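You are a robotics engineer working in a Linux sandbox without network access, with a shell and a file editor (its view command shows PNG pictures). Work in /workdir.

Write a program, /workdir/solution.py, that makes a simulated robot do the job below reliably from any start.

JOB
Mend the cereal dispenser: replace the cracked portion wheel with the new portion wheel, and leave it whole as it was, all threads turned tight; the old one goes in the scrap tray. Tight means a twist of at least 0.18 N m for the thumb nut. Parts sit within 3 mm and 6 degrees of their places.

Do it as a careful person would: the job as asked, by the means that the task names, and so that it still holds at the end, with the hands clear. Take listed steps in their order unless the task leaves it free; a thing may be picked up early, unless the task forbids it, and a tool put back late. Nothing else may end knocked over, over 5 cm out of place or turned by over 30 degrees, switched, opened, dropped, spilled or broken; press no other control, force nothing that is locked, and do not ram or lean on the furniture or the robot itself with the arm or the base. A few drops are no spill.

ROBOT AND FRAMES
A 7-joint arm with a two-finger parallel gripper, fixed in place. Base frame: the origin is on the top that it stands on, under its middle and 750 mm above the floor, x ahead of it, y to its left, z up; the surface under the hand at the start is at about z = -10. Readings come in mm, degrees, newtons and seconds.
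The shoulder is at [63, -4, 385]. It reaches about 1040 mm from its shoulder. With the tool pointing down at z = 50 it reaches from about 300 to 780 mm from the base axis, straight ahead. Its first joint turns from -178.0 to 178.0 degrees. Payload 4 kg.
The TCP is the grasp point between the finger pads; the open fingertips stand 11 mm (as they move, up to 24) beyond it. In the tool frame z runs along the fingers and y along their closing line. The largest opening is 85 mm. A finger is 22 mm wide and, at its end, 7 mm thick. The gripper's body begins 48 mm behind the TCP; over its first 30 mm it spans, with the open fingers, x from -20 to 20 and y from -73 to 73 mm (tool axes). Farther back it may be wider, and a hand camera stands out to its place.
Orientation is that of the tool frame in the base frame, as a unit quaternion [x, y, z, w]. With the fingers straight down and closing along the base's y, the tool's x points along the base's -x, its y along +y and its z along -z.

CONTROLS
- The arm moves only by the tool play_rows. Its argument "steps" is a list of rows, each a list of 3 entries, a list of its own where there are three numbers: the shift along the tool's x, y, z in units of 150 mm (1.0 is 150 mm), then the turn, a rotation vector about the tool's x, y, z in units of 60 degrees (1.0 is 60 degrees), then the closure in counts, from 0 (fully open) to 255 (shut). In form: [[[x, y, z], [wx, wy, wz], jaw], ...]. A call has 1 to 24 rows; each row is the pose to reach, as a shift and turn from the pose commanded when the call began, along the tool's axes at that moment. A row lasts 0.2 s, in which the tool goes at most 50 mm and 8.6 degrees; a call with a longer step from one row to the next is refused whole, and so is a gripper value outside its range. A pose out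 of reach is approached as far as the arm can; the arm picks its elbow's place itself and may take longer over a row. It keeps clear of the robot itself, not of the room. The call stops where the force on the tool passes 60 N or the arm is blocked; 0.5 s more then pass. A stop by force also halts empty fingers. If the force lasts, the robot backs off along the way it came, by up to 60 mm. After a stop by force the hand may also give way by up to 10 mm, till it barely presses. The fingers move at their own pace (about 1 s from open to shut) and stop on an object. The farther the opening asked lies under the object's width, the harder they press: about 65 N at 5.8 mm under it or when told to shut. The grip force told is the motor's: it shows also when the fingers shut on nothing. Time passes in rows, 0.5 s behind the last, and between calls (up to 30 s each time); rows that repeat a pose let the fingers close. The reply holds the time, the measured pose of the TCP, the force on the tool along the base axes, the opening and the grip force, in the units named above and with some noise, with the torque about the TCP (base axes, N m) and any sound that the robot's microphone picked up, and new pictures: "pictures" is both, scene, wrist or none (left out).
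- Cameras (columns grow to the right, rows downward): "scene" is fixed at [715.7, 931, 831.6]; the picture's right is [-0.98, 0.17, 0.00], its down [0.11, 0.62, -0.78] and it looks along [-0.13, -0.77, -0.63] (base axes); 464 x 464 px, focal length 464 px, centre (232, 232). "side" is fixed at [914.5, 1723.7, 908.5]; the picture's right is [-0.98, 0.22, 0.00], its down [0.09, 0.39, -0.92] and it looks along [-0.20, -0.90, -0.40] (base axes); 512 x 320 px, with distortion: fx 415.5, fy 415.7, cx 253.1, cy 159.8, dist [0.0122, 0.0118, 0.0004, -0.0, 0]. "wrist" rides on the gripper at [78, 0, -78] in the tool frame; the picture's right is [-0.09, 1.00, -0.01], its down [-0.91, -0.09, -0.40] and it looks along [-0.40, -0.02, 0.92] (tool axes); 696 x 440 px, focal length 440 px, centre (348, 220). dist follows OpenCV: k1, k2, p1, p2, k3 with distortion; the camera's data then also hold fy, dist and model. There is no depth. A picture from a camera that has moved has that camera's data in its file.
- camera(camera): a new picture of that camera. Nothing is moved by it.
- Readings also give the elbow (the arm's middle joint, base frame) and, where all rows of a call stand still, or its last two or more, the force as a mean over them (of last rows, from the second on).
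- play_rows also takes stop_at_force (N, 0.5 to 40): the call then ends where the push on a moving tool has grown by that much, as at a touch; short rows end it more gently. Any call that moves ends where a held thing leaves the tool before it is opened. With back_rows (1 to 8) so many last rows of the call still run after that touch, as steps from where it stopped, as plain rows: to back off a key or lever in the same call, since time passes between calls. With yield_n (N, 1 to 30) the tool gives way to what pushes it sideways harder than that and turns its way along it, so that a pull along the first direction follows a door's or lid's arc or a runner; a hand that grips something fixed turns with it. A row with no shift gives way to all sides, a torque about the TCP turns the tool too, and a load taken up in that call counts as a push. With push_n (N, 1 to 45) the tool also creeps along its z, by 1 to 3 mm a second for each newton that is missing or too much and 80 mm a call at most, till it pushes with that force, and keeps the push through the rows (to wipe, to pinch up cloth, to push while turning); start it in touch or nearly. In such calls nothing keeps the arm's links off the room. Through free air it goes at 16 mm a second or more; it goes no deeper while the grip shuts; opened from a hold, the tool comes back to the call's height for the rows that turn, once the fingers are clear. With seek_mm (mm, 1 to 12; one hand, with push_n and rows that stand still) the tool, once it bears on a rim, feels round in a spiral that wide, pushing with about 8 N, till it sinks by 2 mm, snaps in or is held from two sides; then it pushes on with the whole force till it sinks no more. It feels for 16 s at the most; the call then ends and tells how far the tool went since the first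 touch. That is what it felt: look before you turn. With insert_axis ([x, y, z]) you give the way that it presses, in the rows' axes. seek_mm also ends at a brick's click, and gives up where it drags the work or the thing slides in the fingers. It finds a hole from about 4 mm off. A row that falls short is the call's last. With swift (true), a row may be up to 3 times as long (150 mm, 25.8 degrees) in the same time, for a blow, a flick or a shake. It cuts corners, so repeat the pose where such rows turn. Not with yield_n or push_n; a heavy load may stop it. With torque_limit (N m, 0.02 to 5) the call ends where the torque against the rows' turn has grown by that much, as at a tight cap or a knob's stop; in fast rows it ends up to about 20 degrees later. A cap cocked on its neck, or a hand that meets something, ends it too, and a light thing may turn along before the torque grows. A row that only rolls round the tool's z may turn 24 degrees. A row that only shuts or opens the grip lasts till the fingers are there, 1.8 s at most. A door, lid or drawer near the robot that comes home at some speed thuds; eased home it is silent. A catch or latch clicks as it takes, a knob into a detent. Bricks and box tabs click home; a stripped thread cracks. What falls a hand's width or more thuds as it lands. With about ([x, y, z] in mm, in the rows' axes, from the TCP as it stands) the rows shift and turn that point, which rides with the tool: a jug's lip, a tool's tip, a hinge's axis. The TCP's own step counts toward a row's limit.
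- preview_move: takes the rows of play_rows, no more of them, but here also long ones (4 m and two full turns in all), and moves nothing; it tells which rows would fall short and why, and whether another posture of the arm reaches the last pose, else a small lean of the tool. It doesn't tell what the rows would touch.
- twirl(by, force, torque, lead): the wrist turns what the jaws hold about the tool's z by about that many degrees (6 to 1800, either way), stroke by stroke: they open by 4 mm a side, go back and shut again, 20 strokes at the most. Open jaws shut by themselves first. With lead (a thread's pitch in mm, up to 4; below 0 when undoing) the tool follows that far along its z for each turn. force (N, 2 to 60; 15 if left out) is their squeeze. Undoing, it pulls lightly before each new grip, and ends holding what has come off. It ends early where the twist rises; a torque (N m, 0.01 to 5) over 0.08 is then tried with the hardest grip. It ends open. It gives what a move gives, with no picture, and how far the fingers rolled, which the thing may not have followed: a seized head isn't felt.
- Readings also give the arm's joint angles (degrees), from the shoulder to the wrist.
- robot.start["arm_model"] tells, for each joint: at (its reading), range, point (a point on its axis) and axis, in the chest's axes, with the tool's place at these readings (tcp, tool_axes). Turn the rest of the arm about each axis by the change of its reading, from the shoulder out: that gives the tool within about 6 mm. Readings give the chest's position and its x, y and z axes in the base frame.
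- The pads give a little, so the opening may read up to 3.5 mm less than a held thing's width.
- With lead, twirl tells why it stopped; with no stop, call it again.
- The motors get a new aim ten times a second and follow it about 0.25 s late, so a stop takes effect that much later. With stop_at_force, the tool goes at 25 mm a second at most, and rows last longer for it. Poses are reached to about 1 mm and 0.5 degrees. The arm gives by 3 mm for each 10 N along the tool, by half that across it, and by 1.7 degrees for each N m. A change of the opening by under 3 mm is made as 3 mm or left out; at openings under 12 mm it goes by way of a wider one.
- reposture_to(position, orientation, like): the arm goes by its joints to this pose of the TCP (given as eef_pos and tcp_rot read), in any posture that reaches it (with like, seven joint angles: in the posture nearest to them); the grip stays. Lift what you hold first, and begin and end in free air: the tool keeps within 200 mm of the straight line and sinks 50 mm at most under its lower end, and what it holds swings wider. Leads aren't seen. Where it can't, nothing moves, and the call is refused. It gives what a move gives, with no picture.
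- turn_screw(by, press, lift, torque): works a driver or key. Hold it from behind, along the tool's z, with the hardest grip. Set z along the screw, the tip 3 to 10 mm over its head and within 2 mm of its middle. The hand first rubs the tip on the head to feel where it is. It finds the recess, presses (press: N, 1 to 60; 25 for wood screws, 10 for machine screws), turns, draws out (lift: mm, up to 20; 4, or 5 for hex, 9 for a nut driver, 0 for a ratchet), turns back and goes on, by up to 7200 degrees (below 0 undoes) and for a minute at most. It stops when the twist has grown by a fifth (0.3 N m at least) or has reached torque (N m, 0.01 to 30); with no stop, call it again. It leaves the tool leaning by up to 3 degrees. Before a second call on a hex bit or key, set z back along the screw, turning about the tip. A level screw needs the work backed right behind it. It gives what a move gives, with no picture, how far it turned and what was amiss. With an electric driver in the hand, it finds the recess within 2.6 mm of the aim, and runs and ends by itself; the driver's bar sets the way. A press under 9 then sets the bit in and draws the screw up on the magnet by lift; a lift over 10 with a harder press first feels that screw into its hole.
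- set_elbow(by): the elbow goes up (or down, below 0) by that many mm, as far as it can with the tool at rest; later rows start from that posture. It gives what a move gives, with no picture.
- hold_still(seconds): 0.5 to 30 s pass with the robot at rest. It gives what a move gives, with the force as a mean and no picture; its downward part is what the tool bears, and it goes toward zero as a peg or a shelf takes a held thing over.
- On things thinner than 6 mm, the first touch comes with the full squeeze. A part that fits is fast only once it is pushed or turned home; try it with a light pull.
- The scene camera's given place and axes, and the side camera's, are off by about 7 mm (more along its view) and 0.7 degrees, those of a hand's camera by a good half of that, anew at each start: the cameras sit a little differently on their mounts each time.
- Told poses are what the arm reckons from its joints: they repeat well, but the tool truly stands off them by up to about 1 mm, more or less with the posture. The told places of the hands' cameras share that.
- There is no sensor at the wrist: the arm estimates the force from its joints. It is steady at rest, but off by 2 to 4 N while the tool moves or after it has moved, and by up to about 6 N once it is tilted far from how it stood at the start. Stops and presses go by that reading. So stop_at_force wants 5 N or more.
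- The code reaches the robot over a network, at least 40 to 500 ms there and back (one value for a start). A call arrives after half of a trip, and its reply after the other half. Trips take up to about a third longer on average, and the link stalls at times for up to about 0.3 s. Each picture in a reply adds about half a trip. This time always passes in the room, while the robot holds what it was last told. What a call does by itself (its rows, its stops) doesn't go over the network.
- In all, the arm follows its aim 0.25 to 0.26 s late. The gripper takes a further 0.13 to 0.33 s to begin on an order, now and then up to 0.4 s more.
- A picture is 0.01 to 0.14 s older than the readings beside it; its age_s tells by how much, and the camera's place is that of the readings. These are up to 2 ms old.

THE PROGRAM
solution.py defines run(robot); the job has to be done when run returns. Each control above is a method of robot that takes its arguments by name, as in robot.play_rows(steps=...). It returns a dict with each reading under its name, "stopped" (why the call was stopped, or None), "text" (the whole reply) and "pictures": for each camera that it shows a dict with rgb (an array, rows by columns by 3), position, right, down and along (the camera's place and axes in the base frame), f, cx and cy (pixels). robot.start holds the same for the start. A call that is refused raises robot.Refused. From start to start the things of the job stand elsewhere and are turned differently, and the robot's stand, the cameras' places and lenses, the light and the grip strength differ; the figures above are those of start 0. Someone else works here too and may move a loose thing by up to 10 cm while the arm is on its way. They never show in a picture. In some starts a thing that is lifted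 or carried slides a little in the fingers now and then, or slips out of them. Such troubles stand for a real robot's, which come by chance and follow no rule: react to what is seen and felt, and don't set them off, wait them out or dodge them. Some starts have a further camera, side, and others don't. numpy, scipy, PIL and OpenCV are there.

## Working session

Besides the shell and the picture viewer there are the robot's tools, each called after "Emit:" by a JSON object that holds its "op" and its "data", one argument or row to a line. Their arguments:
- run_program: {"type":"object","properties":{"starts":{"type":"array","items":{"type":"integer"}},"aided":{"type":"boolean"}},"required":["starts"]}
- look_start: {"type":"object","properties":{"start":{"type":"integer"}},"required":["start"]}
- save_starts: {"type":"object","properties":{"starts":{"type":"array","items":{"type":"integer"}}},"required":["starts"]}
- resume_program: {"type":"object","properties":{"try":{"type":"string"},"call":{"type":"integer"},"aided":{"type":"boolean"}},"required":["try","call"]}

Start 0 reads:
time: 0.0
eef_pos: [422.4, 313.2, 396.7]
tcp_rot: [0.0, 1.0, 0.001, 0.0]
force: [-0.2, 0.2, -0.1]
torque: [-0.04, -0.06, -0.02]
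width: 85.2
grasp_force: 0.0
joint angles: [35.1, 24.4, -8.8, 77.4, 3.6, 78.4, 136.2]
elbow: [205.0, 95.1, 768.9]
chest position: [0.1, 0.0, 384.9]
chest axes: [[1.0, 0.0, 0.0], [0.0, 1.0, 0.0], [0.0, 0.0, 1.0]]
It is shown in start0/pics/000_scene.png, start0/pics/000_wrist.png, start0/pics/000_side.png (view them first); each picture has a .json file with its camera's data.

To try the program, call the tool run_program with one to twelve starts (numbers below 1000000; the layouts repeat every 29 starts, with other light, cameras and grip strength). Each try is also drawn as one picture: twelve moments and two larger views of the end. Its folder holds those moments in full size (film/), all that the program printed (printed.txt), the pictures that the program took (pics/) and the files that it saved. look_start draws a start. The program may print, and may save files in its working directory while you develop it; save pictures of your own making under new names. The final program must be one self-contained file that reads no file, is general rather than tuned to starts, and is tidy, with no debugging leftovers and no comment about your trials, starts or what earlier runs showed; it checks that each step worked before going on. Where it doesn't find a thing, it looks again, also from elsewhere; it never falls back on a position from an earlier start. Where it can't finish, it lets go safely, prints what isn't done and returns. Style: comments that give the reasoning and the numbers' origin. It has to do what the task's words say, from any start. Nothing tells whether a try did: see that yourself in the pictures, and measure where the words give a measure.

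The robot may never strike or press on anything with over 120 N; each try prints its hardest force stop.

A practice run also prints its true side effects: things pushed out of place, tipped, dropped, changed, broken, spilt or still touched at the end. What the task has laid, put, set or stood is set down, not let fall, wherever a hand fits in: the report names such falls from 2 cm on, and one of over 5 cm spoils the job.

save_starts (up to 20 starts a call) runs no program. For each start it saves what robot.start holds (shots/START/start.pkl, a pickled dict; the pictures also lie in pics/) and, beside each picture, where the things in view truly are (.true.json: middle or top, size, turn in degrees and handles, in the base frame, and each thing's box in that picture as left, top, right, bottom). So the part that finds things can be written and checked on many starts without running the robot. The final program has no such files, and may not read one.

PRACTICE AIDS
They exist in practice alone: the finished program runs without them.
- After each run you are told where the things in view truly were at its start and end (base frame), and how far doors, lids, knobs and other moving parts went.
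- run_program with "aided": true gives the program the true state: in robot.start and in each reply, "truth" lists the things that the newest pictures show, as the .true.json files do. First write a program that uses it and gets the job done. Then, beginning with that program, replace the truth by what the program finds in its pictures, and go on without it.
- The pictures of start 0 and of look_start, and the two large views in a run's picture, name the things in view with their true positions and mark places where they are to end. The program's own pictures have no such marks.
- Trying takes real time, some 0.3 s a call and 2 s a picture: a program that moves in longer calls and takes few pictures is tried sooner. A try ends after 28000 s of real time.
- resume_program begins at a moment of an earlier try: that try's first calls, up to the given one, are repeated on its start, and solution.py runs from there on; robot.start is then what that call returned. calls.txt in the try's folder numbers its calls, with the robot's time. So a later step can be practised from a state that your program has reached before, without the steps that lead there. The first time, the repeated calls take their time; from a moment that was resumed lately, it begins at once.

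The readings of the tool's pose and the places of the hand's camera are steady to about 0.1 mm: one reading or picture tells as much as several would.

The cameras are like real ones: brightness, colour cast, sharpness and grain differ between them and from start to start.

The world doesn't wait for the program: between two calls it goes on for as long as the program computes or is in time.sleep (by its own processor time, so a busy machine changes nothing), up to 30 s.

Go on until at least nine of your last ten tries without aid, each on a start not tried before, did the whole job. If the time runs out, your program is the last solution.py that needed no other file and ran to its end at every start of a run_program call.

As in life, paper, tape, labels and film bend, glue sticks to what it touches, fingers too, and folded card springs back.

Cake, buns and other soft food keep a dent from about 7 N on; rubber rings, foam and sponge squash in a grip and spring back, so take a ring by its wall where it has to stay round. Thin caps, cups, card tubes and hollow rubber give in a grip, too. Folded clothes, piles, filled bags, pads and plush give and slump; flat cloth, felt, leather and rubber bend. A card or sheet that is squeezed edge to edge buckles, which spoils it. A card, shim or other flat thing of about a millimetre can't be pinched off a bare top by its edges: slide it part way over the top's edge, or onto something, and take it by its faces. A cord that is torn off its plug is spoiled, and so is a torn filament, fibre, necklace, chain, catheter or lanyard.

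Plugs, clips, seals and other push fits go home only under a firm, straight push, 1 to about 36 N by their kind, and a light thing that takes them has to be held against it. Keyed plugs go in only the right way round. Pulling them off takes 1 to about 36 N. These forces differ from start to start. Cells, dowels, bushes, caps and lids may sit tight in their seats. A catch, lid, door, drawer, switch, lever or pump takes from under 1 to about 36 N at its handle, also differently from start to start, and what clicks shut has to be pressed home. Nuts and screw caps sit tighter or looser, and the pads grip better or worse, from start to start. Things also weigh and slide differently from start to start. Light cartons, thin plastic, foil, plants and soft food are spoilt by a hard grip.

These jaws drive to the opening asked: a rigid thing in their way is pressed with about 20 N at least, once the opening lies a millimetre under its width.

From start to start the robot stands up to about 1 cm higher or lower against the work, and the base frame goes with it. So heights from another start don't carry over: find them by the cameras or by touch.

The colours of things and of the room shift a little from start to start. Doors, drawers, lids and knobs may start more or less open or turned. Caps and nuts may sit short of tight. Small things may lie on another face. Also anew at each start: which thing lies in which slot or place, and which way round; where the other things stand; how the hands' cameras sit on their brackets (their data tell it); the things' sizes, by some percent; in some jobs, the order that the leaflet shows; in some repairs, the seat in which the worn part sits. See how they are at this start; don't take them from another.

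```bash
cd /workdir && ls -laR . | head -50 && cat start0/pics/*.json; nproc; free -g
```

```text
.:
total 16
drwxr-xr-x  4 agent agent 4096 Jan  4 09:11 .
drwxr-xr-x 22 root  root  4096 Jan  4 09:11 ..
drwxr-xr-x  2 agent agent 4096 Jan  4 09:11 pics
drwxr-xr-x  3 agent agent 4096 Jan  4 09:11 start0

./pics:
total 8
drwxr-xr-x 2 agent agent 4096 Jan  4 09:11 .
drwxr-xr-x 4 agent agent 4096 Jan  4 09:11 ..

./start0:
total 12
drwxr-xr-x 3 agent agent 4096 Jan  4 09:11 .
drwxr-xr-x 4 agent agent 4096 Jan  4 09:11 ..
drwxr-xr-x 2 agent agent 4096 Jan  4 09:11 pics

./start0/pics:
total 1012
drwxr-xr-x 2 agent agent   4096 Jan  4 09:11 .
drwxr-xr-x 3 agent agent   4096 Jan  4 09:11 ..
-rw-r--r-- 1 agent agent    193 Jan  1  1970 000_scene.json
-rw-r--r-- 1 agent agent 319387 Jan  1  1970 000_scene.png
-rw-r--r-- 1 agent agent    269 Jan  1  1970 000_side.json
-rw-r--r-- 1 agent agent 281571 Jan  1  1970 000_side.png
-rw-r--r-- 1 agent agent    193 Jan  1  1970 000_wrist.json
-rw-r--r-- 1 agent agent 412970 Jan  1  1970 000_wrist.png
{"position": [715.7, 931.0, 831.6], "right": [-0.985, 0.1723, 0.0], "down": [0.1079, 0.6166, -0.7798], "along": [-0.1344, -0.7682, -0.626], "f": 463.9, "cx": 232.0, "cy": 232.0, "age_s": 0.073}{"position": [914.5, 1723.7, 908.5], "right": [-0.9765, 0.2157, 0.0], "down": [0.0862, 0.39, -0.9168], "along": [-0.1978, -0.8952, -0.3994], "f": 415.5, "cx": 253.1, "cy": 159.8, "fy": 415.7, "dist": [0.0122, 0.0118, 0.0004, -0.0, 0], "model": "radial", "age_s": 0.071}{"position": [345.3, 313.2, 473.5], "right": [0.088, 0.996, 0.0138], "down": [0.9142, -0.0863, 0.396], "along": [0.3956, -0.0223, -0.9181], "f": 440.5, "cx": 348.0, "cy": 220.0, "age_s": 0.039}2
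               total        used        free      shared  buff/cache   available
Mem:               3           0           3           0           0           3
Swap:              0           0           0
```

View /workdir/start0/pics/000_scene.png

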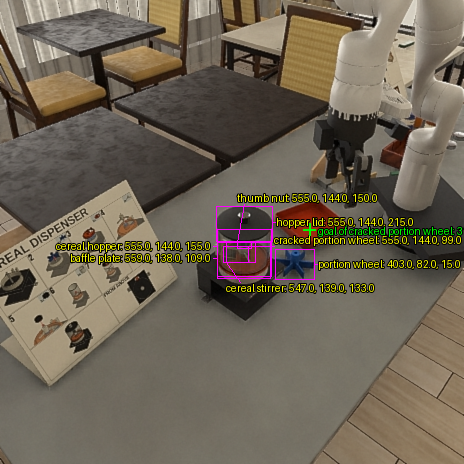

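View /workdir/start0/pics/000_wrist.png

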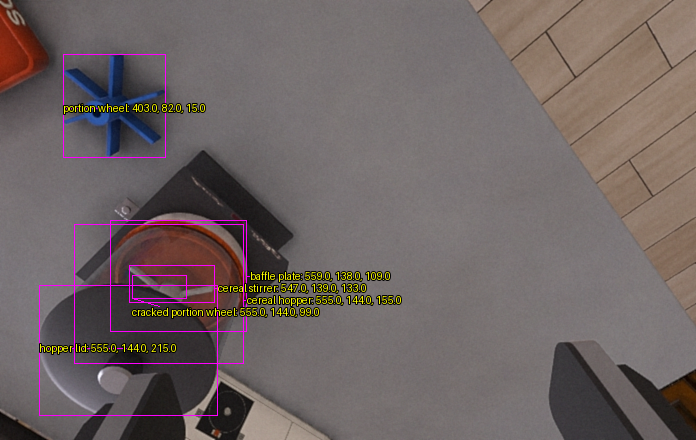

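View /workdir/start0/pics/000_side.png

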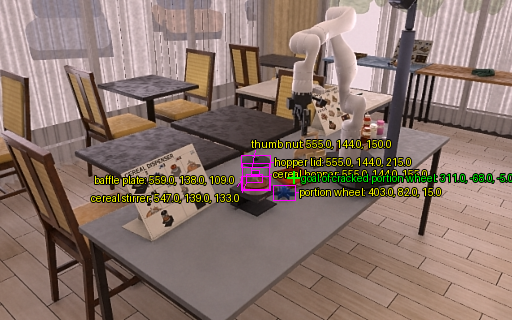

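Emit:
{"op": "save_starts", "data": {
  "starts": [0,1,2,3,4,5,6,7,8,9,10,11,12,13,14,15,16,17,18,19]
}}

```text
shots/0: start.pkl, pics/000_scene.true.json, pics/000_wrist.true.json, pics/000_side.true.json
shots/1: start.pkl, pics/000_scene.true.json, pics/000_wrist.true.json, pics/000_side.true.json
shots/2: start.pkl, pics/000_scene.true.json, pics/000_wrist.true.json, pics/000_side.true.json
shots/3: start.pkl, pics/000_scene.true.json, pics/000_wrist.true.json, pics/000_side.true.json
shots/4: start.pkl, pics/000_scene.true.json, pics/000_wrist.true.json, pics/000_side.true.json
shots/5: start.pkl, pics/000_scene.true.json, pics/000_wrist.true.json, pics/000_side.true.json
shots/6: start.pkl, pics/000_scene.true.json, pics/000_wrist.true.json, pics/000_side.true.json
shots/7: start.pkl, pics/000_scene.true.json, pics/000_wrist.true.json, pics/000_side.true.json
shots/8: start.pkl, pics/000_scene.true.json, pics/000_wrist.true.json, pics/000_side.true.json
shots/9: start.pkl, pics/000_scene.true.json, pics/000_wrist.true.json, pics/000_side.true.json
shots/10: start.pkl, pics/000_scene.true.json, pics/000_wrist.true.json, pics/000_side.true.json
shots/11: start.pkl, pics/000_scene.true.json, pics/000_wrist.true.json, pics/000_side.true.json
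shots/12: start.pkl, pics/000_scene.true.json, pics/000_wrist.true.json, pics/000_side.true.json
shots/13: start.pkl, pics/000_scene.true.json, pics/000_wrist.true.json, pics/000_side.true.json
shots/14: start.pkl, pics/000_scene.true.json, pics/000_wrist.true.json, pics/000_side.true.json
shots/15: start.pkl, pics/000_scene.true.json, pics/000_wrist.true.json, pics/000_side.true.json
shots/16: start.pkl, pics/000_scene.true.json, pics/000_wrist.true.json, pics/000_side.true.json
shots/17: start.pkl, pics/000_scene.true.json, pics/000_wrist.true.json, pics/000_side.true.json
shots/18: start.pkl, pics/000_scene.true.json, pics/000_wrist.true.json, pics/000_side.true.json
shots/19: start.pkl, pics/000_scene.true.json, pics/000_wrist.true.json, pics/000_side.true.json
```

Emit:
{"op": "save_starts", "data": {
  "starts": [20,21,22,23,24,25,26,27,28]
}}

```text
shots/20: start.pkl, pics/000_scene.true.json, pics/000_wrist.true.json, pics/000_side.true.json
shots/21: start.pkl, pics/000_scene.true.json, pics/000_wrist.true.json, pics/000_side.true.json
shots/22: start.pkl, pics/000_scene.true.json, pics/000_wrist.true.json, pics/000_side.true.json
shots/23: start.pkl, pics/000_scene.true.json, pics/000_wrist.true.json, pics/000_side.true.json
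shots/24: start.pkl, pics/000_scene.true.json, pics/000_wrist.true.json, pics/000_side.true.json
shots/25: start.pkl, pics/000_scene.true.json, pics/000_wrist.true.json, pics/000_side.true.json
shots/26: start.pkl, pics/000_scene.true.json, pics/000_wrist.true.json, pics/000_side.true.json
shots/27: start.pkl, pics/000_scene.true.json, pics/000_wrist.true.json, pics/000_side.true.json
shots/28: start.pkl, pics/000_scene.true.json, pics/000_wrist.true.json, pics/000_side.true.json
```

```bash
cd /workdir; ls shots/0 shots/0/pics; for f in shots/0/pics/*.true.json; do echo $f; cat $f; echo; done; python3 -c "
import pickle
d=pickle.load(open('shots/0/start.pkl','rb'))
for k,v in d.items():
    if k=='pictures':
        for c,p in v.items(): print(c,{a:(b.shape if hasattr(b,'shape') else b) for a,b in p.items()})
    else: print(k,v)
"; python3 -c "import sys,cv2,numpy,scipy;print(sys.version,cv2.__version__,numpy.__version__,scipy.__version__)"; pip list 2>/dev/null
```

```text
shots/0:
pics
start.pkl

shots/0/pics:
000_scene.json
000_scene.png
000_scene.true.json
000_side.json
000_side.png
000_side.true.json
000_wrist.json
000_wrist.png
000_wrist.true.json
shots/0/pics/000_scene.true.json
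{"time_s": 0.0, "things": [{"name": "portion wheel", "centre": [403.0, 82.0, 15.0], "size": [101.0, 90.0, 49.0], "yaw": 101.0, "tilt": 0, "foot_top_z": [-10.0, 39.0], "box": [275, 249, 314, 279]}, {"name": "baffle plate", "centre": [559.0, 138.0, 109.0], "size": [126.0, 142.0, 19.0], "yaw": -143.0, "tilt": 0, "foot_top_z": [99.0, 118.0], "box": [217, 242, 270, 278]}, {"name": "cereal stirrer", "centre": [547.0, 139.0, 133.0], "size": [64.0, 73.0, 19.0], "yaw": -143.0, "tilt": 0, "foot_top_z": [124.0, 142.0], "box": [226, 241, 255, 262]}, {"name": "cereal hopper", "centre": [555.0, 144.0, 155.0], "size": [120.0, 120.0, 103.0], "yaw": -143.0, "tilt": 0, "foot_top_z": [103.0, 206.0], "box": [217, 229, 271, 276]}, {"name": "hopper lid", "centre": [555.0, 144.0, 215.0], "size": [124.0, 124.0, 32.0], "yaw": -143.0, "tilt": 0, "foot_top_z": [199.0, 231.0], "box": [216, 206, 272, 241]}, {"name": "thumb nut", "centre": [555.0, 144.0, 150.0], "size": [31.0, 31.0, 15.0], "yaw": -143.0, "tilt": 0, "foot_top_z": [143.0, 158.0], "box": [237, 242, 251, 248]}, {"name": "cracked portion wheel", "centre": [555.0, 144.0, 99.0], "size": [101.0, 90.0, 49.0], "yaw": -143.0, "tilt": 0, "foot_top_z": [75.0, 124.0], "box": [223, 246, 248, 262]}, {"name": "scrap", "top": [311.0, -68.0, -5.0], "size": [151.0, 151.0], "yaw": -161.0}]}
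shots/0/pics/000_side.true.json
{"time_s": 0.0, "things": [{"name": "portion wheel", "centre": [403.0, 82.0, 15.0], "size": [101.0, 90.0, 49.0], "yaw": 101.0, "tilt": 0, "foot_top_z": [-10.0, 39.0], "box": [273, 185, 295, 200]}, {"name": "baffle plate", "centre": [559.0, 138.0, 109.0], "size": [126.0, 142.0, 19.0], "yaw": -143.0, "tilt": 0, "foot_top_z": [99.0, 118.0], "box": [241, 176, 270, 190]}, {"name": "cereal stirrer", "centre": [547.0, 139.0, 133.0], "size": [64.0, 73.0, 19.0], "yaw": -143.0, "tilt": 0, "foot_top_z": [124.0, 142.0], "box": [246, 174, 262, 182]}, {"name": "cereal hopper", "centre": [555.0, 144.0, 155.0], "size": [120.0, 120.0, 103.0], "yaw": -143.0, "tilt": 0, "foot_top_z": [103.0, 206.0], "box": [242, 163, 269, 189]}, {"name": "hopper lid", "centre": [555.0, 144.0, 215.0], "size": [124.0, 124.0, 32.0], "yaw": -143.0, "tilt": 0, "foot_top_z": [199.0, 231.0], "box": [241, 155, 270, 167]}, {"name": "thumb nut", "centre": [555.0, 144.0, 150.0], "size": [31.0, 31.0, 15.0], "yaw": -143.0, "tilt": 0, "foot_top_z": [143.0, 158.0], "box": [251, 170, 259, 175]}, {"name": "cracked portion wheel", "centre": [555.0, 144.0, 99.0], "size": [101.0, 90.0, 49.0], "yaw": -143.0, "tilt": 0, "foot_top_z": [75.0, 124.0]}, {"name": "scrap", "top": [311.0, -68.0, -5.0], "size": [151.0, 151.0], "yaw": -161.0}]}
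shots/0/pics/000_wrist.true.json
{"time_s": 0.0, "things": [{"name": "portion wheel", "centre": [403.0, 82.0, 15.0], "size": [101.0, 90.0, 49.0], "yaw": 101.0, "tilt": 0, "foot_top_z": [-10.0, 39.0], "box": [63, 54, 165, 157]}, {"name": "baffle plate", "centre": [559.0, 138.0, 109.0], "size": [126.0, 142.0, 19.0], "yaw": -143.0, "tilt": 0, "foot_top_z": [99.0, 118.0], "box": [110, 220, 246, 331]}, {"name": "cereal stirrer", "centre": [547.0, 139.0, 133.0], "size": [64.0, 73.0, 19.0], "yaw": -143.0, "tilt": 0, "foot_top_z": [124.0, 142.0], "box": [129, 265, 214, 302]}, {"name": "cereal hopper", "centre": [555.0, 144.0, 155.0], "size": [120.0, 120.0, 103.0], "yaw": -143.0, "tilt": 0, "foot_top_z": [103.0, 206.0], "box": [74, 224, 243, 363]}, {"name": "hopper lid", "centre": [555.0, 144.0, 215.0], "size": [124.0, 124.0, 32.0], "yaw": -143.0, "tilt": 0, "foot_top_z": [199.0, 231.0], "box": [39, 285, 217, 415]}, {"name": "thumb nut", "centre": [555.0, 144.0, 150.0], "size": [31.0, 31.0, 15.0], "yaw": -143.0, "tilt": 0, "foot_top_z": [143.0, 158.0]}, {"name": "cracked portion wheel", "centre": [555.0, 144.0, 99.0], "size": [101.0, 90.0, 49.0], "yaw": -143.0, "tilt": 0, "foot_top_z": [75.0, 124.0], "box": [132, 275, 186, 298]}, {"name": "scrap", "top": [311.0, -68.0, -5.0], "size": [151.0, 151.0], "yaw": -161.0}]}
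stopped None
text time: 0.0
eef_pos: [422.4, 313.2, 396.7]
tcp_rot: [0.0, 1.0, 0.001, 0.0]
force: [-0.2, 0.2, -0.1]
torque: [-0.04, -0.06, -0.02]
width: 85.2
grasp_force: 0.0
joint angles: [35.1, 24.4, -8.8, 77.4, 3.6, 78.4, 136.2]
elbow: [205.0, 95.1, 768.9]
chest position: [0.1, 0.0, 384.9]
chest axes: [[1.0, 0.0, 0.0], [0.0, 1.0, 0.0], [0.0, 0.0, 1.0]]
time 0.0
eef_pos [422.4, 313.2, 396.7]
tcp_rot [0.0, 1.0, 0.001, 0.0]
force [-0.2, 0.2, -0.1]
torque [-0.04, -0.06, -0.02]
width 85.2
grasp_force 0.0
joint angles [35.1, 24.4, -8.8, 77.4, 3.6, 78.4, 136.2]
elbow [205.0, 95.1, 768.9]
chest position [0.1, 0.0, 384.9]
chest axes [[1.0, 0.0, 0.0], [0.0, 1.0, 0.0], [0.0, 0.0, 1.0]]
scene {'position': (3,), 'right': (3,), 'down': (3,), 'along': (3,), 'f': 463.9, 'cx': 232.0, 'cy': 232.0, 'age_s': 0.073, 'rgb': (464, 464, 3)}
wrist {'position': (3,), 'right': (3,), 'down': (3,), 'along': (3,), 'f': 440.5, 'cx': 348.0, 'cy': 220.0, 'age_s': 0.039, 'rgb': (440, 696, 3)}
side {'position': (3,), 'right': (3,), 'down': (3,), 'along': (3,), 'f': 415.5, 'cx': 253.1, 'cy': 159.8, 'fy': 415.7, 'dist': (5,), 'model': 'radial', 'age_s': 0.071, 'rgb': (320, 512, 3)}
arm_model {'at': [35.06, 24.37, -8.78, 77.43, 3.64, 78.43, 136.23], 'range': [[-175.0, 175.0], [-126.0, 126.0], [-175.0, 175.0], [2.0, 145.0], [-175.0, 175.0], [-117.0, 117.0], [-175.0, 175.0]], 'point': [[60.0, 0.0, -128.3], [63.1, -4.4, 0.0], [137.8, 40.3, 191.7], [204.5, 94.8, 383.7], [347.6, 240.8, 342.5], [422.4, 312.8, 321.3], [422.3, 313.1, 153.9]], 'axis': [[0.0, 0.0, 1.0], [-0.5745, 0.8185, 0.0], [-0.3378, -0.2371, -0.9109], [-0.6815, 0.7291, 0.063], [-0.7072, -0.6783, 0.1997], [-0.6921, 0.7218, 0.0008], [-0.0001, -0.0011, 1.0]], 'slides': [False, False, False, False, False, False, False], 'tcp': [422.3, 313.2, 11.8],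 'tool_axes': [[-1.0, -0.0004, -0.0001], [-0.0004, 1.0, 0.0011], [0.0001, 0.0011, -1.0]]}
3.13.15 (main, Aug  5 2026, 12:25:43) [GCC 15.3.0] 4.12.0 2.3.5 1.16.1
```

```bash
cd /workdir && cat > summ.py <<'E'
import json,pickle,glob
for s in range(29):
    T={}
    for f in glob.glob(f'shots/{s}/pics/*.true.json'):
        for t in json.load(open(f))['things']: T[t['name']]=t
    d=pickle.load(open(f'shots/{s}/start.pkl','rb'))
    print('---',s,d['eef_pos'],d['tcp_rot'],list(d['pictures']),d['pictures']['scene']['position'],d['pictures']['scene']['f'],d['pictures']['wrist']['f'],d['joint angles'])
    for n,t in T.items():
        print('   ',n,t.get('centre',t.get('top')),t['size'],t['yaw'],t.get('tilt'),t.get('foot_top_z'))
E
python3 summ.py | head -150
```

```text
--- 0 [422.4, 313.2, 396.7] [0.0, 1.0, 0.001, 0.0] ['scene', 'wrist', 'side'] [715.7 931.  831.6] 463.9 440.5 [35.1, 24.4, -8.8, 77.4, 3.6, 78.4, 136.2]
    portion wheel [403.0, 82.0, 15.0] [101.0, 90.0, 49.0] 101.0 0 [-10.0, 39.0]
    baffle plate [559.0, 138.0, 109.0] [126.0, 142.0, 19.0] -143.0 0 [99.0, 118.0]
    cereal stirrer [547.0, 139.0, 133.0] [64.0, 73.0, 19.0] -143.0 0 [124.0, 142.0]
    cereal hopper [555.0, 144.0, 155.0] [120.0, 120.0, 103.0] -143.0 0 [103.0, 206.0]
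    hopper lid [555.0, 144.0, 215.0] [124.0, 124.0, 32.0] -143.0 0 [199.0, 231.0]
    thumb nut [555.0, 144.0, 150.0] [31.0, 31.0, 15.0] -143.0 0 [143.0, 158.0]
    cracked portion wheel [555.0, 144.0, 99.0] [101.0, 90.0, 49.0] -143.0 0 [75.0, 124.0]
    scrap [311.0, -68.0, -5.0] [151.0, 151.0] -161.0 None None
--- 1 [458.3, -151.0, 461.5] [0.001, 1.0, -0.001, 0.001] ['scene', 'wrist', 'side'] [1318.8 -909.  1273.2] 637.4 395.0 [16.7, 19.8, 55.2, 79.6, -16.2, 88.8, -142.9]
    portion wheel [615.0, 293.0, 22.0] [100.0, 89.0, 48.0] -159.0 0 [-2.0, 46.0]
    baffle plate [457.0, 166.0, 115.0] [124.0, 140.0, 19.0] -2.0 0 [105.0, 124.0]
    cereal stirrer [466.0, 157.0, 139.0] [63.0, 73.0, 19.0] -2.0 0 [130.0, 148.0]
    cereal hopper [456.0, 158.0, 160.0] [119.0, 119.0, 102.0] -2.0 0 [109.0, 211.0]
    hopper lid [456.0, 158.0, 220.0] [123.0, 123.0, 32.0] -2.0 0 [204.0, 235.0]
    thumb nut [456.0, 158.0, 156.0] [31.0, 31.0, 15.0] -2.0 0 [148.0, 163.0]
    cracked portion wheel [456.0, 158.0, 105.0] [100.0, 89.0, 48.0] -2.0 0 [81.0, 130.0]
    scrap [760.0, 133.0, 2.0] [145.0, 145.0] -11.0 None None
--- 2 [497.7, -155.2, 401.3] [0.0, 1.0, 0.0, 0.001] ['scene', 'wrist', 'side'] [ 331.6 1033.4  872.5] 437.7 400.7 [10.7, 25.9, 47.8, 81.3, -19.1, 81.0, -142.8]
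    portion wheel [289.0, 137.0, 19.0] [112.0, 99.0, 54.0] -141.0 0 [-7.0, 46.0]
    baffle plate [432.0, 274.0, 123.0] [138.0, 156.0, 21.0] -130.0 0 [112.0, 133.0]
    cereal stirrer [418.0, 272.0, 150.0] [70.0, 81.0, 21.0] -130.0 0 [139.0, 160.0]
    cereal hopper [425.0, 280.0, 173.0] [133.0, 133.0, 114.0] -130.0 0 [117.0, 230.0]
    hopper lid [425.0, 280.0, 240.0] [136.0, 136.0, 35.0] -130.0 0 [222.0, 257.0]
    thumb nut [425.0, 280.0, 169.0] [34.0, 34.0, 17.0] -130.0 0 [160.0, 177.0]
    cracked portion wheel [425.0, 280.0, 112.0] [112.0, 99.0, 54.0] -130.0 0 [86.0, 139.0]
    scrap [424.0, -64.0, -4.0] [155.0, 155.0] -131.0 None None
    scrap tray [424.0, -64.0, 7.0] [161.0, 161.0, 28.0] -131.0 0 [-7.0, 21.0]
--- 3 [432.3, 119.9, 487.7] [0.0, 1.0, 0.0, 0.0] ['scene', 'wrist', 'side'] [-386.5  288.3  798.2] 566.2 468.2 [-21.1, 17.0, -54.2, 78.5, 13.8, 91.3, 148.5]
    portion wheel [455.0, 98.0, 21.0] [102.0, 91.0, 49.0] 118.0 0 [-4.0, 46.0]
    baffle plate [512.0, 258.0, 116.0] [127.0, 143.0, 19.0] -124.0 0 [106.0, 125.0]
    cereal stirrer [500.0, 255.0, 141.0] [64.0, 74.0, 19.0] -124.0 0 [131.0, 150.0]
    cereal hopper [506.0, 263.0, 162.0] [122.0, 122.0, 104.0] -124.0 0 [110.0, 215.0]
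    hopper lid [506.0, 263.0, 223.0] [125.0, 125.0, 32.0] -124.0 0 [207.0, 239.0]
    thumb nut [506.0, 263.0, 158.0] [32.0, 32.0, 15.0] -124.0 0 [150.0, 166.0]
    cracked portion wheel [506.0, 263.0, 106.0] [102.0, 91.0, 49.0] -124.0 0 [82.0, 131.0]
    scrap [355.0, -95.0, 0.0] [150.0, 150.0] -134.0 None None
--- 4 [434.4, 150.8, 496.7] [0.0, 1.0, 0.001, 0.0] ['scene', 'wrist', 'side'] [  -6.1  405.4 1050.7] 573.2 375.7 [-11.5, 17.6, -47.8, 74.8, 12.9, 93.1, 145.7]
    portion wheel [504.0, 258.0, 21.0] [107.0, 95.0, 52.0] -121.0 0 [-5.0, 47.0]
    baffle plate [658.0, 309.0, 121.0] [133.0, 150.0, 20.0] -135.0 0 [111.0, 131.0]
    cereal stirrer [645.0, 307.0, 146.0] [67.0, 78.0, 20.0] -135.0 0 [137.0, 156.0]
    cereal hopper [652.0, 315.0, 169.0] [127.0, 127.0, 109.0] -135.0 0 [115.0, 224.0]
    hopper lid [652.0, 315.0, 233.0] [131.0, 131.0, 34.0] -135.0 0 [216.0, 250.0]
    thumb nut [652.0, 315.0, 165.0] [33.0, 33.0, 16.0] -135.0 0 [157.0, 173.0]
    cracked portion wheel [652.0, 315.0, 111.0] [107.0, 95.0, 52.0] -135.0 0 [85.0, 137.0]
    scrap [552.0, -53.0, -1.0] [145.0, 145.0] -159.0 None None
--- 5 [393.6, 237.7, 478.8] [0.0, 1.0, 0.0, 0.0] ['scene', 'wrist', 'side'] [1327.2  183.8 1104.6] 637.4 373.7 [25.1, 13.7, -13.7, 77.7, 3.2, 88.9, 141.5]
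    portion wheel [500.0, 223.0, 24.0] [101.0, 89.0, 49.0] 9.0 0 [-1.0, 48.0]
    baffle plate [330.0, 259.0, 117.0] [125.0, 141.0, 19.0] 11.0 0 [108.0, 127.0]
    cereal stirrer [341.0, 253.0, 142.0] [63.0, 73.0, 19.0] 11.0 0 [132.0, 151.0]
    cereal hopper [332.0, 251.0, 163.0] [120.0, 120.0, 103.0] 11.0 0 [112.0, 215.0]
    hopper lid [332.0, 251.0, 223.0] [124.0, 124.0, 32.0] 11.0 0 [207.0, 239.0]
    thumb nut [332.0, 251.0, 159.0] [31.0, 31.0, 15.0] 11.0 0 [151.0, 166.0]
    cracked portion wheel [332.0, 251.0, 108.0] [101.0, 89.0, 49.0] 11.0 0 [84.0, 132.0]
    scrap [588.0, 436.0, 3.0] [138.0, 138.0] 0.0 None None
--- 6 [138.7, 349.7, 453.4] [0.0, 1.0, 0.0, 0.0] ['scene', 'wrist', 'side'] [-156.3 1345.5  959.7] 597.3 392.5 [76.1, 6.4, -1.1, 90.9, 0.1, 82.7, 102.8]
    portion wheel [434.0, 166.0, 26.0] [112.0, 99.0, 54.0] -161.0 0 [-1.0, 53.0]
    baffle plate [431.0, 339.0, 130.0] [138.0, 156.0, 21.0] -121.0 0 [119.0, 140.0]
    cereal stirrer [418.0, 334.0, 156.0] [70.0, 81.0, 21.0] -121.0 0 [146.0, 167.0]
    cereal hopper [423.0, 343.0, 180.0] [133.0, 133.0, 114.0] -121.0 0 [123.0, 237.0]
    hopper lid [423.0, 343.0, 246.0] [136.0, 136.0, 35.0] -121.0 0 [229.0, 264.0]
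    thumb nut [423.0, 343.0, 175.0] [34.0, 34.0, 17.0] -121.0 0 [167.0, 184.0]
    cracked portion wheel [423.0, 343.0, 119.0] [112.0, 99.0, 54.0] -121.0 0 [92.0, 146.0]
    scrap [337.0, -15.0, 3.0] [150.0, 150.0] -121.0 None None
--- 7 [31.6, 374.7, 431.2] [0.0, 1.0, 0.0, 0.0] ['scene', 'wrist', 'side'] [1022.3  157.9  908.5] 549.5 426.2 [92.9, 9.3, -1.4, 91.7, 0.2, 79.1, 85.7]
    portion wheel [504.0, 339.0, 20.0] [109.0, 96.0, 53.0] -179.0 0 [-6.0, 47.0]
    baffle plate [271.0, 312.0, 121.0] [135.0, 152.0, 20.0] 30.0 0 [111.0, 132.0]
    cereal stirrer [285.0, 309.0, 148.0] [68.0, 79.0, 20.0] 30.0 0 [138.0, 158.0]
    cereal hopper [276.0, 304.0, 171.0] [129.0, 129.0, 111.0] 30.0 0 [115.0, 227.0]
    hopper lid [276.0, 304.0, 236.0] [133.0, 133.0, 34.0] 30.0 0 [218.0, 253.0]
    thumb nut [276.0, 304.0, 166.0] [34.0, 34.0, 16.0] 30.0 0 [158.0, 174.0]
    cracked portion wheel [276.0, 304.0, 111.0] [109.0, 96.0, 53.0] 30.0 0 [85.0, 138.0]
    scrap [469.0, 565.0, -2.0] [146.0, 146.0] 24.0 None None
    leaflet [-98.0, 388.0, 119.0] [394.0, 181.0, 249.0] 40.0 0 [-6.0, 243.0]
--- 8 [214.8, 308.9, 459.6] [-0.001, 1.0, 0.0, 0.0] ['scene', 'wrist', 'side'] [ 293.8 1054.7  733.4] 443.3 461.5 [62.6, 4.5, -0.7, 91.9, 0.1, 83.6, 116.8]
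    portion wheel [289.0, 38.0, 24.0] [110.0, 97.0, 53.0] -139.0 0 [-2.0, 51.0]
    baffle plate [494.0, 260.0, 126.0] [136.0, 153.0, 20.0] -123.0 0 [116.0, 136.0]
    cereal stirrer [481.0, 256.0, 152.0] [69.0, 79.0, 20.0] -123.0 0 [142.0, 163.0]
    cereal hopper [486.0, 264.0, 176.0] [130.0, 130.0, 112.0] -123.0 0 [120.0, 232.0]
    hopper lid [486.0, 264.0, 241.0] [134.0, 134.0, 35.0] -123.0 0 [224.0, 258.0]
    thumb nut [486.0, 264.0, 171.0] [34.0, 34.0, 16.0] -123.0 0 [163.0, 179.0]
    cracked portion wheel [486.0, 264.0, 116.0] [110.0, 97.0, 53.0] -123.0 0 [89.0, 142.0]
    scrap [494.0, -59.0, 2.0] [149.0, 149.0] -93.0 None None
--- 9 [425.4, 46.1, 386.0] [-0.001, 1.0, 0.0, 0.0] ['scene', 'wrist', 'side'] [ 650.4 1360.2  970.8] 637.4 447.3 [-44.2, 23.7, -71.7, 98.0, 23.2, 75.4, 148.1]
    portion wheel [328.0, 49.0, 19.0] [102.0, 90.0, 49.0] 46.0 0 [-5.0, 44.0]
    baffle plate [470.0, 208.0, 113.0] [126.0, 142.0, 19.0] -130.0 0 [104.0, 123.0]
    cereal stirrer [458.0, 206.0, 138.0] [64.0, 74.0, 19.0] -130.0 0 [128.0, 147.0]
    cereal hopper [464.0, 213.0, 159.0] [121.0, 121.0, 104.0] -130.0 0 [108.0, 211.0]
    hopper lid [464.0, 213.0, 220.0] [124.0, 124.0, 32.0] -130.0 0 [204.0, 236.0]
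    thumb nut [464.0, 213.0, 155.0] [31.0, 31.0, 15.0] -130.0 0 [147.0, 163.0]
    cracked portion wheel [464.0, 213.0, 104.0] [102.0, 90.0, 49.0] -130.0 0 [79.0, 128.0]
    scrap [373.0, -134.0, -1.0] [137.0, 137.0] -124.0 None None
    scrap tray [373.0, -134.0, 11.0] [142.0, 142.0, 32.0] -124.0 0 [-5.0, 27.0]
--- 10 [460.3, 7.6, 451.6] [0.0, 1.0, 0.0, 0.001] ['scene', 'wrist', 'side'] [803.2 885.3 893.6] 450.8 436.2 [-47.5, 36.7, -90.1, 82.8, 37.0, 95.7, 141.8]
    portion wheel [400.0, 62.0, 23.0] [107.0, 95.0, 52.0] -95.0 0 [-3.0, 49.0]
    baffle plate [573.0, 111.0, 122.0] [133.0, 150.0, 20.0] -145.0 0 [112.0, 132.0]
    cereal stirrer [560.0, 113.0, 148.0] [67.0, 78.0, 20.0] -145.0 0 [138.0, 158.0]
    cereal hopper [568.0, 118.0, 171.0] [127.0, 127.0, 109.0] -145.0 0 [116.0, 225.0]
    hopper lid [568.0, 118.0, 234.0] [131.0, 131.0, 34.0] -145.0 0 [218.0, 251.0]
    thumb nut [568.0, 118.0, 166.0] [33.0, 33.0, 16.0] -145.0 0 [158.0, 174.0]
    cracked portion wheel [568.0, 118.0, 112.0] [107.0, 95.0, 52.0] -145.0 0 [87.0, 138.0]
    scrap [436.0, -149.0, 1.0] [142.0, 142.0] -158.0 None None
--- 11 [357.3, -289.6, 479.0] [-0.001, 1.0, 0.0, 0.0] ['scene', 'wrist', 'side'] [ 637.1 -755.8  908.8] 616.3 391.8 [-26.7, 14.1, 24.1, 77.7, -5.7, 89.4, -129.7]
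    portion wheel [556.0, -211.0, 22.0] [104.0, 92.0, 50.0] 178.0 0 [-3.0, 47.0]
    baffle plate [476.0, -37.0, 118.0] [129.0, 146.0, 19.0] -34.0 0 [109.0, 128.0]
    cereal stirrer [479.0, -49.0, 144.0] [65.0, 75.0, 19.0] -34.0 0 [134.0, 153.0]
    cereal hopper [471.0, -44.0, 166.0] [124.0, 124.0, 106.0] -34.0 0 [113.0, 219.0]
    hopper lid [471.0, -44.0, 228.0] [127.0, 127.0, 33.0] -34.0 0 [211.0, 244.0]
    thumb nut [471.0, -44.0, 161.0] [32.0, 32.0, 15.0] -34.0 0 [154.0, 169.0]
    cracked portion wheel [471.0, -44.0, 109.0] [104.0, 92.0, 50.0] -34.0 0 [84.0, 134.0]
    scrap [750.0, -94.0, 1.0] [136.0, 136.0] -22.0 None None
--- 12 [471.9, 268.7, 420.3] [0.0, 1.0, 0.0, 0.0] ['scene', 'wrist', 'side'] [ 778.3 1179.1  757.1] 479.9 389.1 [24.1, 26.2, -14.9, 70.9, 6.6, 83.7, 141.8]
    portion wheel [458.0, 218.0, 17.0] [108.0, 96.0, 52.0] 60.0 0 [-9.0, 43.0]
    baffle plate [604.0, 324.0, 117.0] [134.0, 151.0, 20.0] -129.0 0 [107.0, 127.0]
    cereal stirrer [591.0, 322.0, 143.0] [68.0, 78.0, 20.0] -129.0 0 [133.0, 153.0]
    cereal hopper [598.0, 330.0, 166.0] [128.0, 128.0, 110.0] -129.0 0 [111.0, 221.0]
    hopper lid [598.0, 330.0, 230.0] [132.0, 132.0, 34.0] -129.0 0 [213.0, 247.0]
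    thumb nut [598.0, 330.0, 161.0] [33.0, 33.0, 16.0] -129.0 0 [153.0, 169.0]
    cracked portion wheel [598.0, 330.0, 107.0] [108.0, 96.0, 52.0] -129.0 0 [81.0, 133.0]
    scrap [621.0, -3.0, -5.0] [136.0, 136.0] -159.0 None None
--- 13 [390.0, 335.6, 444.7] [0.0, 1.0, 0.001, 0.0] ['scene', 'wrist', 'side'] [-429.7 -292.3  936.6] 637.4 412.0 [48.1, 21.8, 4.4, 72.1, -1.7, 86.1, 136.1]
    portion wheel [224.0, 444.0, 19.0] [108.0, 96.0, 52.0] -116.0 0 [-7.0, 45.0]
    baffle plate [197.0, 632.0, 119.0] [134.0, 151.0, 20.0] -85.0 0 [109.0, 129.0]
    cereal stirrer [190.0, 621.0, 145.0] [68.0, 78.0, 20.0] -85.0 0 [135.0, 155.0]
    cereal hopper [189.0, 631.0, 168.0] [128.0, 128.0, 110.0] -85.0 0 [113.0, 223.0]
    hopper lid [189.0, 631.0, 232.0] [132.0, 132.0, 34.0] -85.0 0 [215.0, 249.0]
    thumb nut [189.0, 631.0, 163.0] [33.0, 33.0, 16.0] -85.0 0 [155.0, 171.0]
    cracked portion wheel [189.0, 631.0, 109.0] [108.0, 96.0, 52.0] -85.0 0 [83.0, 135.0]
    scrap [462.0, 374.0, -3.0] [140.0, 140.0] -69.0 None None
--- 14 [417.9, -135.2, 450.8] [0.0, 1.0, 0.0, 0.001] ['scene', 'wrist', 'side'] [ 411.9 1088.9  887.4] 451.6 385.5 [24.5, 13.0, 57.9, 89.0, -11.1, 84.1, -146.1]
    portion wheel [311.0, 150.0, 19.0] [105.0, 93.0, 51.0] 58.0 0 [-6.0, 45.0]
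    baffle plate [489.0, 285.0, 117.0] [130.0, 147.0, 19.0] -133.0 0 [107.0, 126.0]
    cereal stirrer [477.0, 284.0, 142.0] [66.0, 76.0, 19.0] -133.0 0 [132.0, 152.0]
    cereal hopper [483.0, 291.0, 164.0] [125.0, 125.0, 107.0] -133.0 0 [111.0, 218.0]
    hopper lid [483.0, 291.0, 227.0] [128.0, 128.0, 33.0] -133.0 0 [210.0, 243.0]
    thumb nut [483.0, 291.0, 160.0] [32.0, 32.0, 16.0] -133.0 0 [152.0, 168.0]
    cracked portion wheel [483.0, 291.0, 107.0] [105.0, 93.0, 51.0] -133.0 0 [82.0, 132.0]
    scrap [367.0, -99.0, -2.0] [145.0, 145.0] -154.0 None None
--- 15 [457.5, -293.5, 374.2] [-0.001, 1.0, 0.0, 0.0] ['scene', 'wrist', 'side'] [1263.1 1219.4 1426.6] 637.4 462.5 [-21.8, 27.5, 24.1, 78.1, -11.2, 76.7, -134.0]
    portion wheel [445.0, -99.0, 16.0] [103.0, 91.0, 50.0] -71.0 0 [-9.0, 41.0]
    baffle plate [557.0, 80.0, 111.0] [127.0, 144.0, 19.0] -147.0 0 [101.0, 121.0]
    cereal stirrer [544.0, 82.0, 136.0] [64.0, 74.0, 19.0] -147.0 0 [126.0, 145.0]
    cereal hopper [552.0, 87.0, 158.0] [122.0, 122.0, 105.0] -147.0 0 [105.0, 210.0]
    hopper lid [552.0, 87.0, 219.0] [126.0, 126.0, 32.0] -147.0 0 [202.0, 235.0]
    thumb nut [552.0, 87.0, 153.0] [32.0, 32.0, 15.0] -147.0 0 [146.0, 161.0]
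    cracked portion wheel [552.0, 87.0, 101.0] [103.0, 91.0, 50.0] -147.0 0 [77.0, 126.0]
    scrap [337.0, -232.0, -5.0] [136.0, 136.0] -125.0 None None
    scrap tray [337.0, -232.0, 6.0] [142.0, 142.0, 30.0] -125.0 0 [-9.0, 21.0]
--- 16 [-5.4, 469.9, 416.7] [-0.001, 1.0, 0.0, 0.0] ['scene', 'wrist', 'side'] [397.8 498.8 839.9] 210.1 466.8 [100.3, 22.8, 4.0, 75.7, -1.6, 81.5, 83.7]
    portion wheel [403.0, 501.0, 26.0] [109.0, 96.0, 53.0] 26.0 0 [0.0, 52.0]
```

```bash
cd /workdir && mkdir -p v && python3 -c "
from PIL import Image
for nm,rg in (('a',range(0,12)),('b',range(12,24))):
    W=Image.new('RGB',(464*4,464*3))
    for i,s in enumerate(rg):
        W.paste(Image.open(f'shots/{s}/pics/000_scene.png'),((i%4)*464,(i//4)*464))
    W.save(f'v/scenes_{nm}.png')
"
```

```text
(no output)
```

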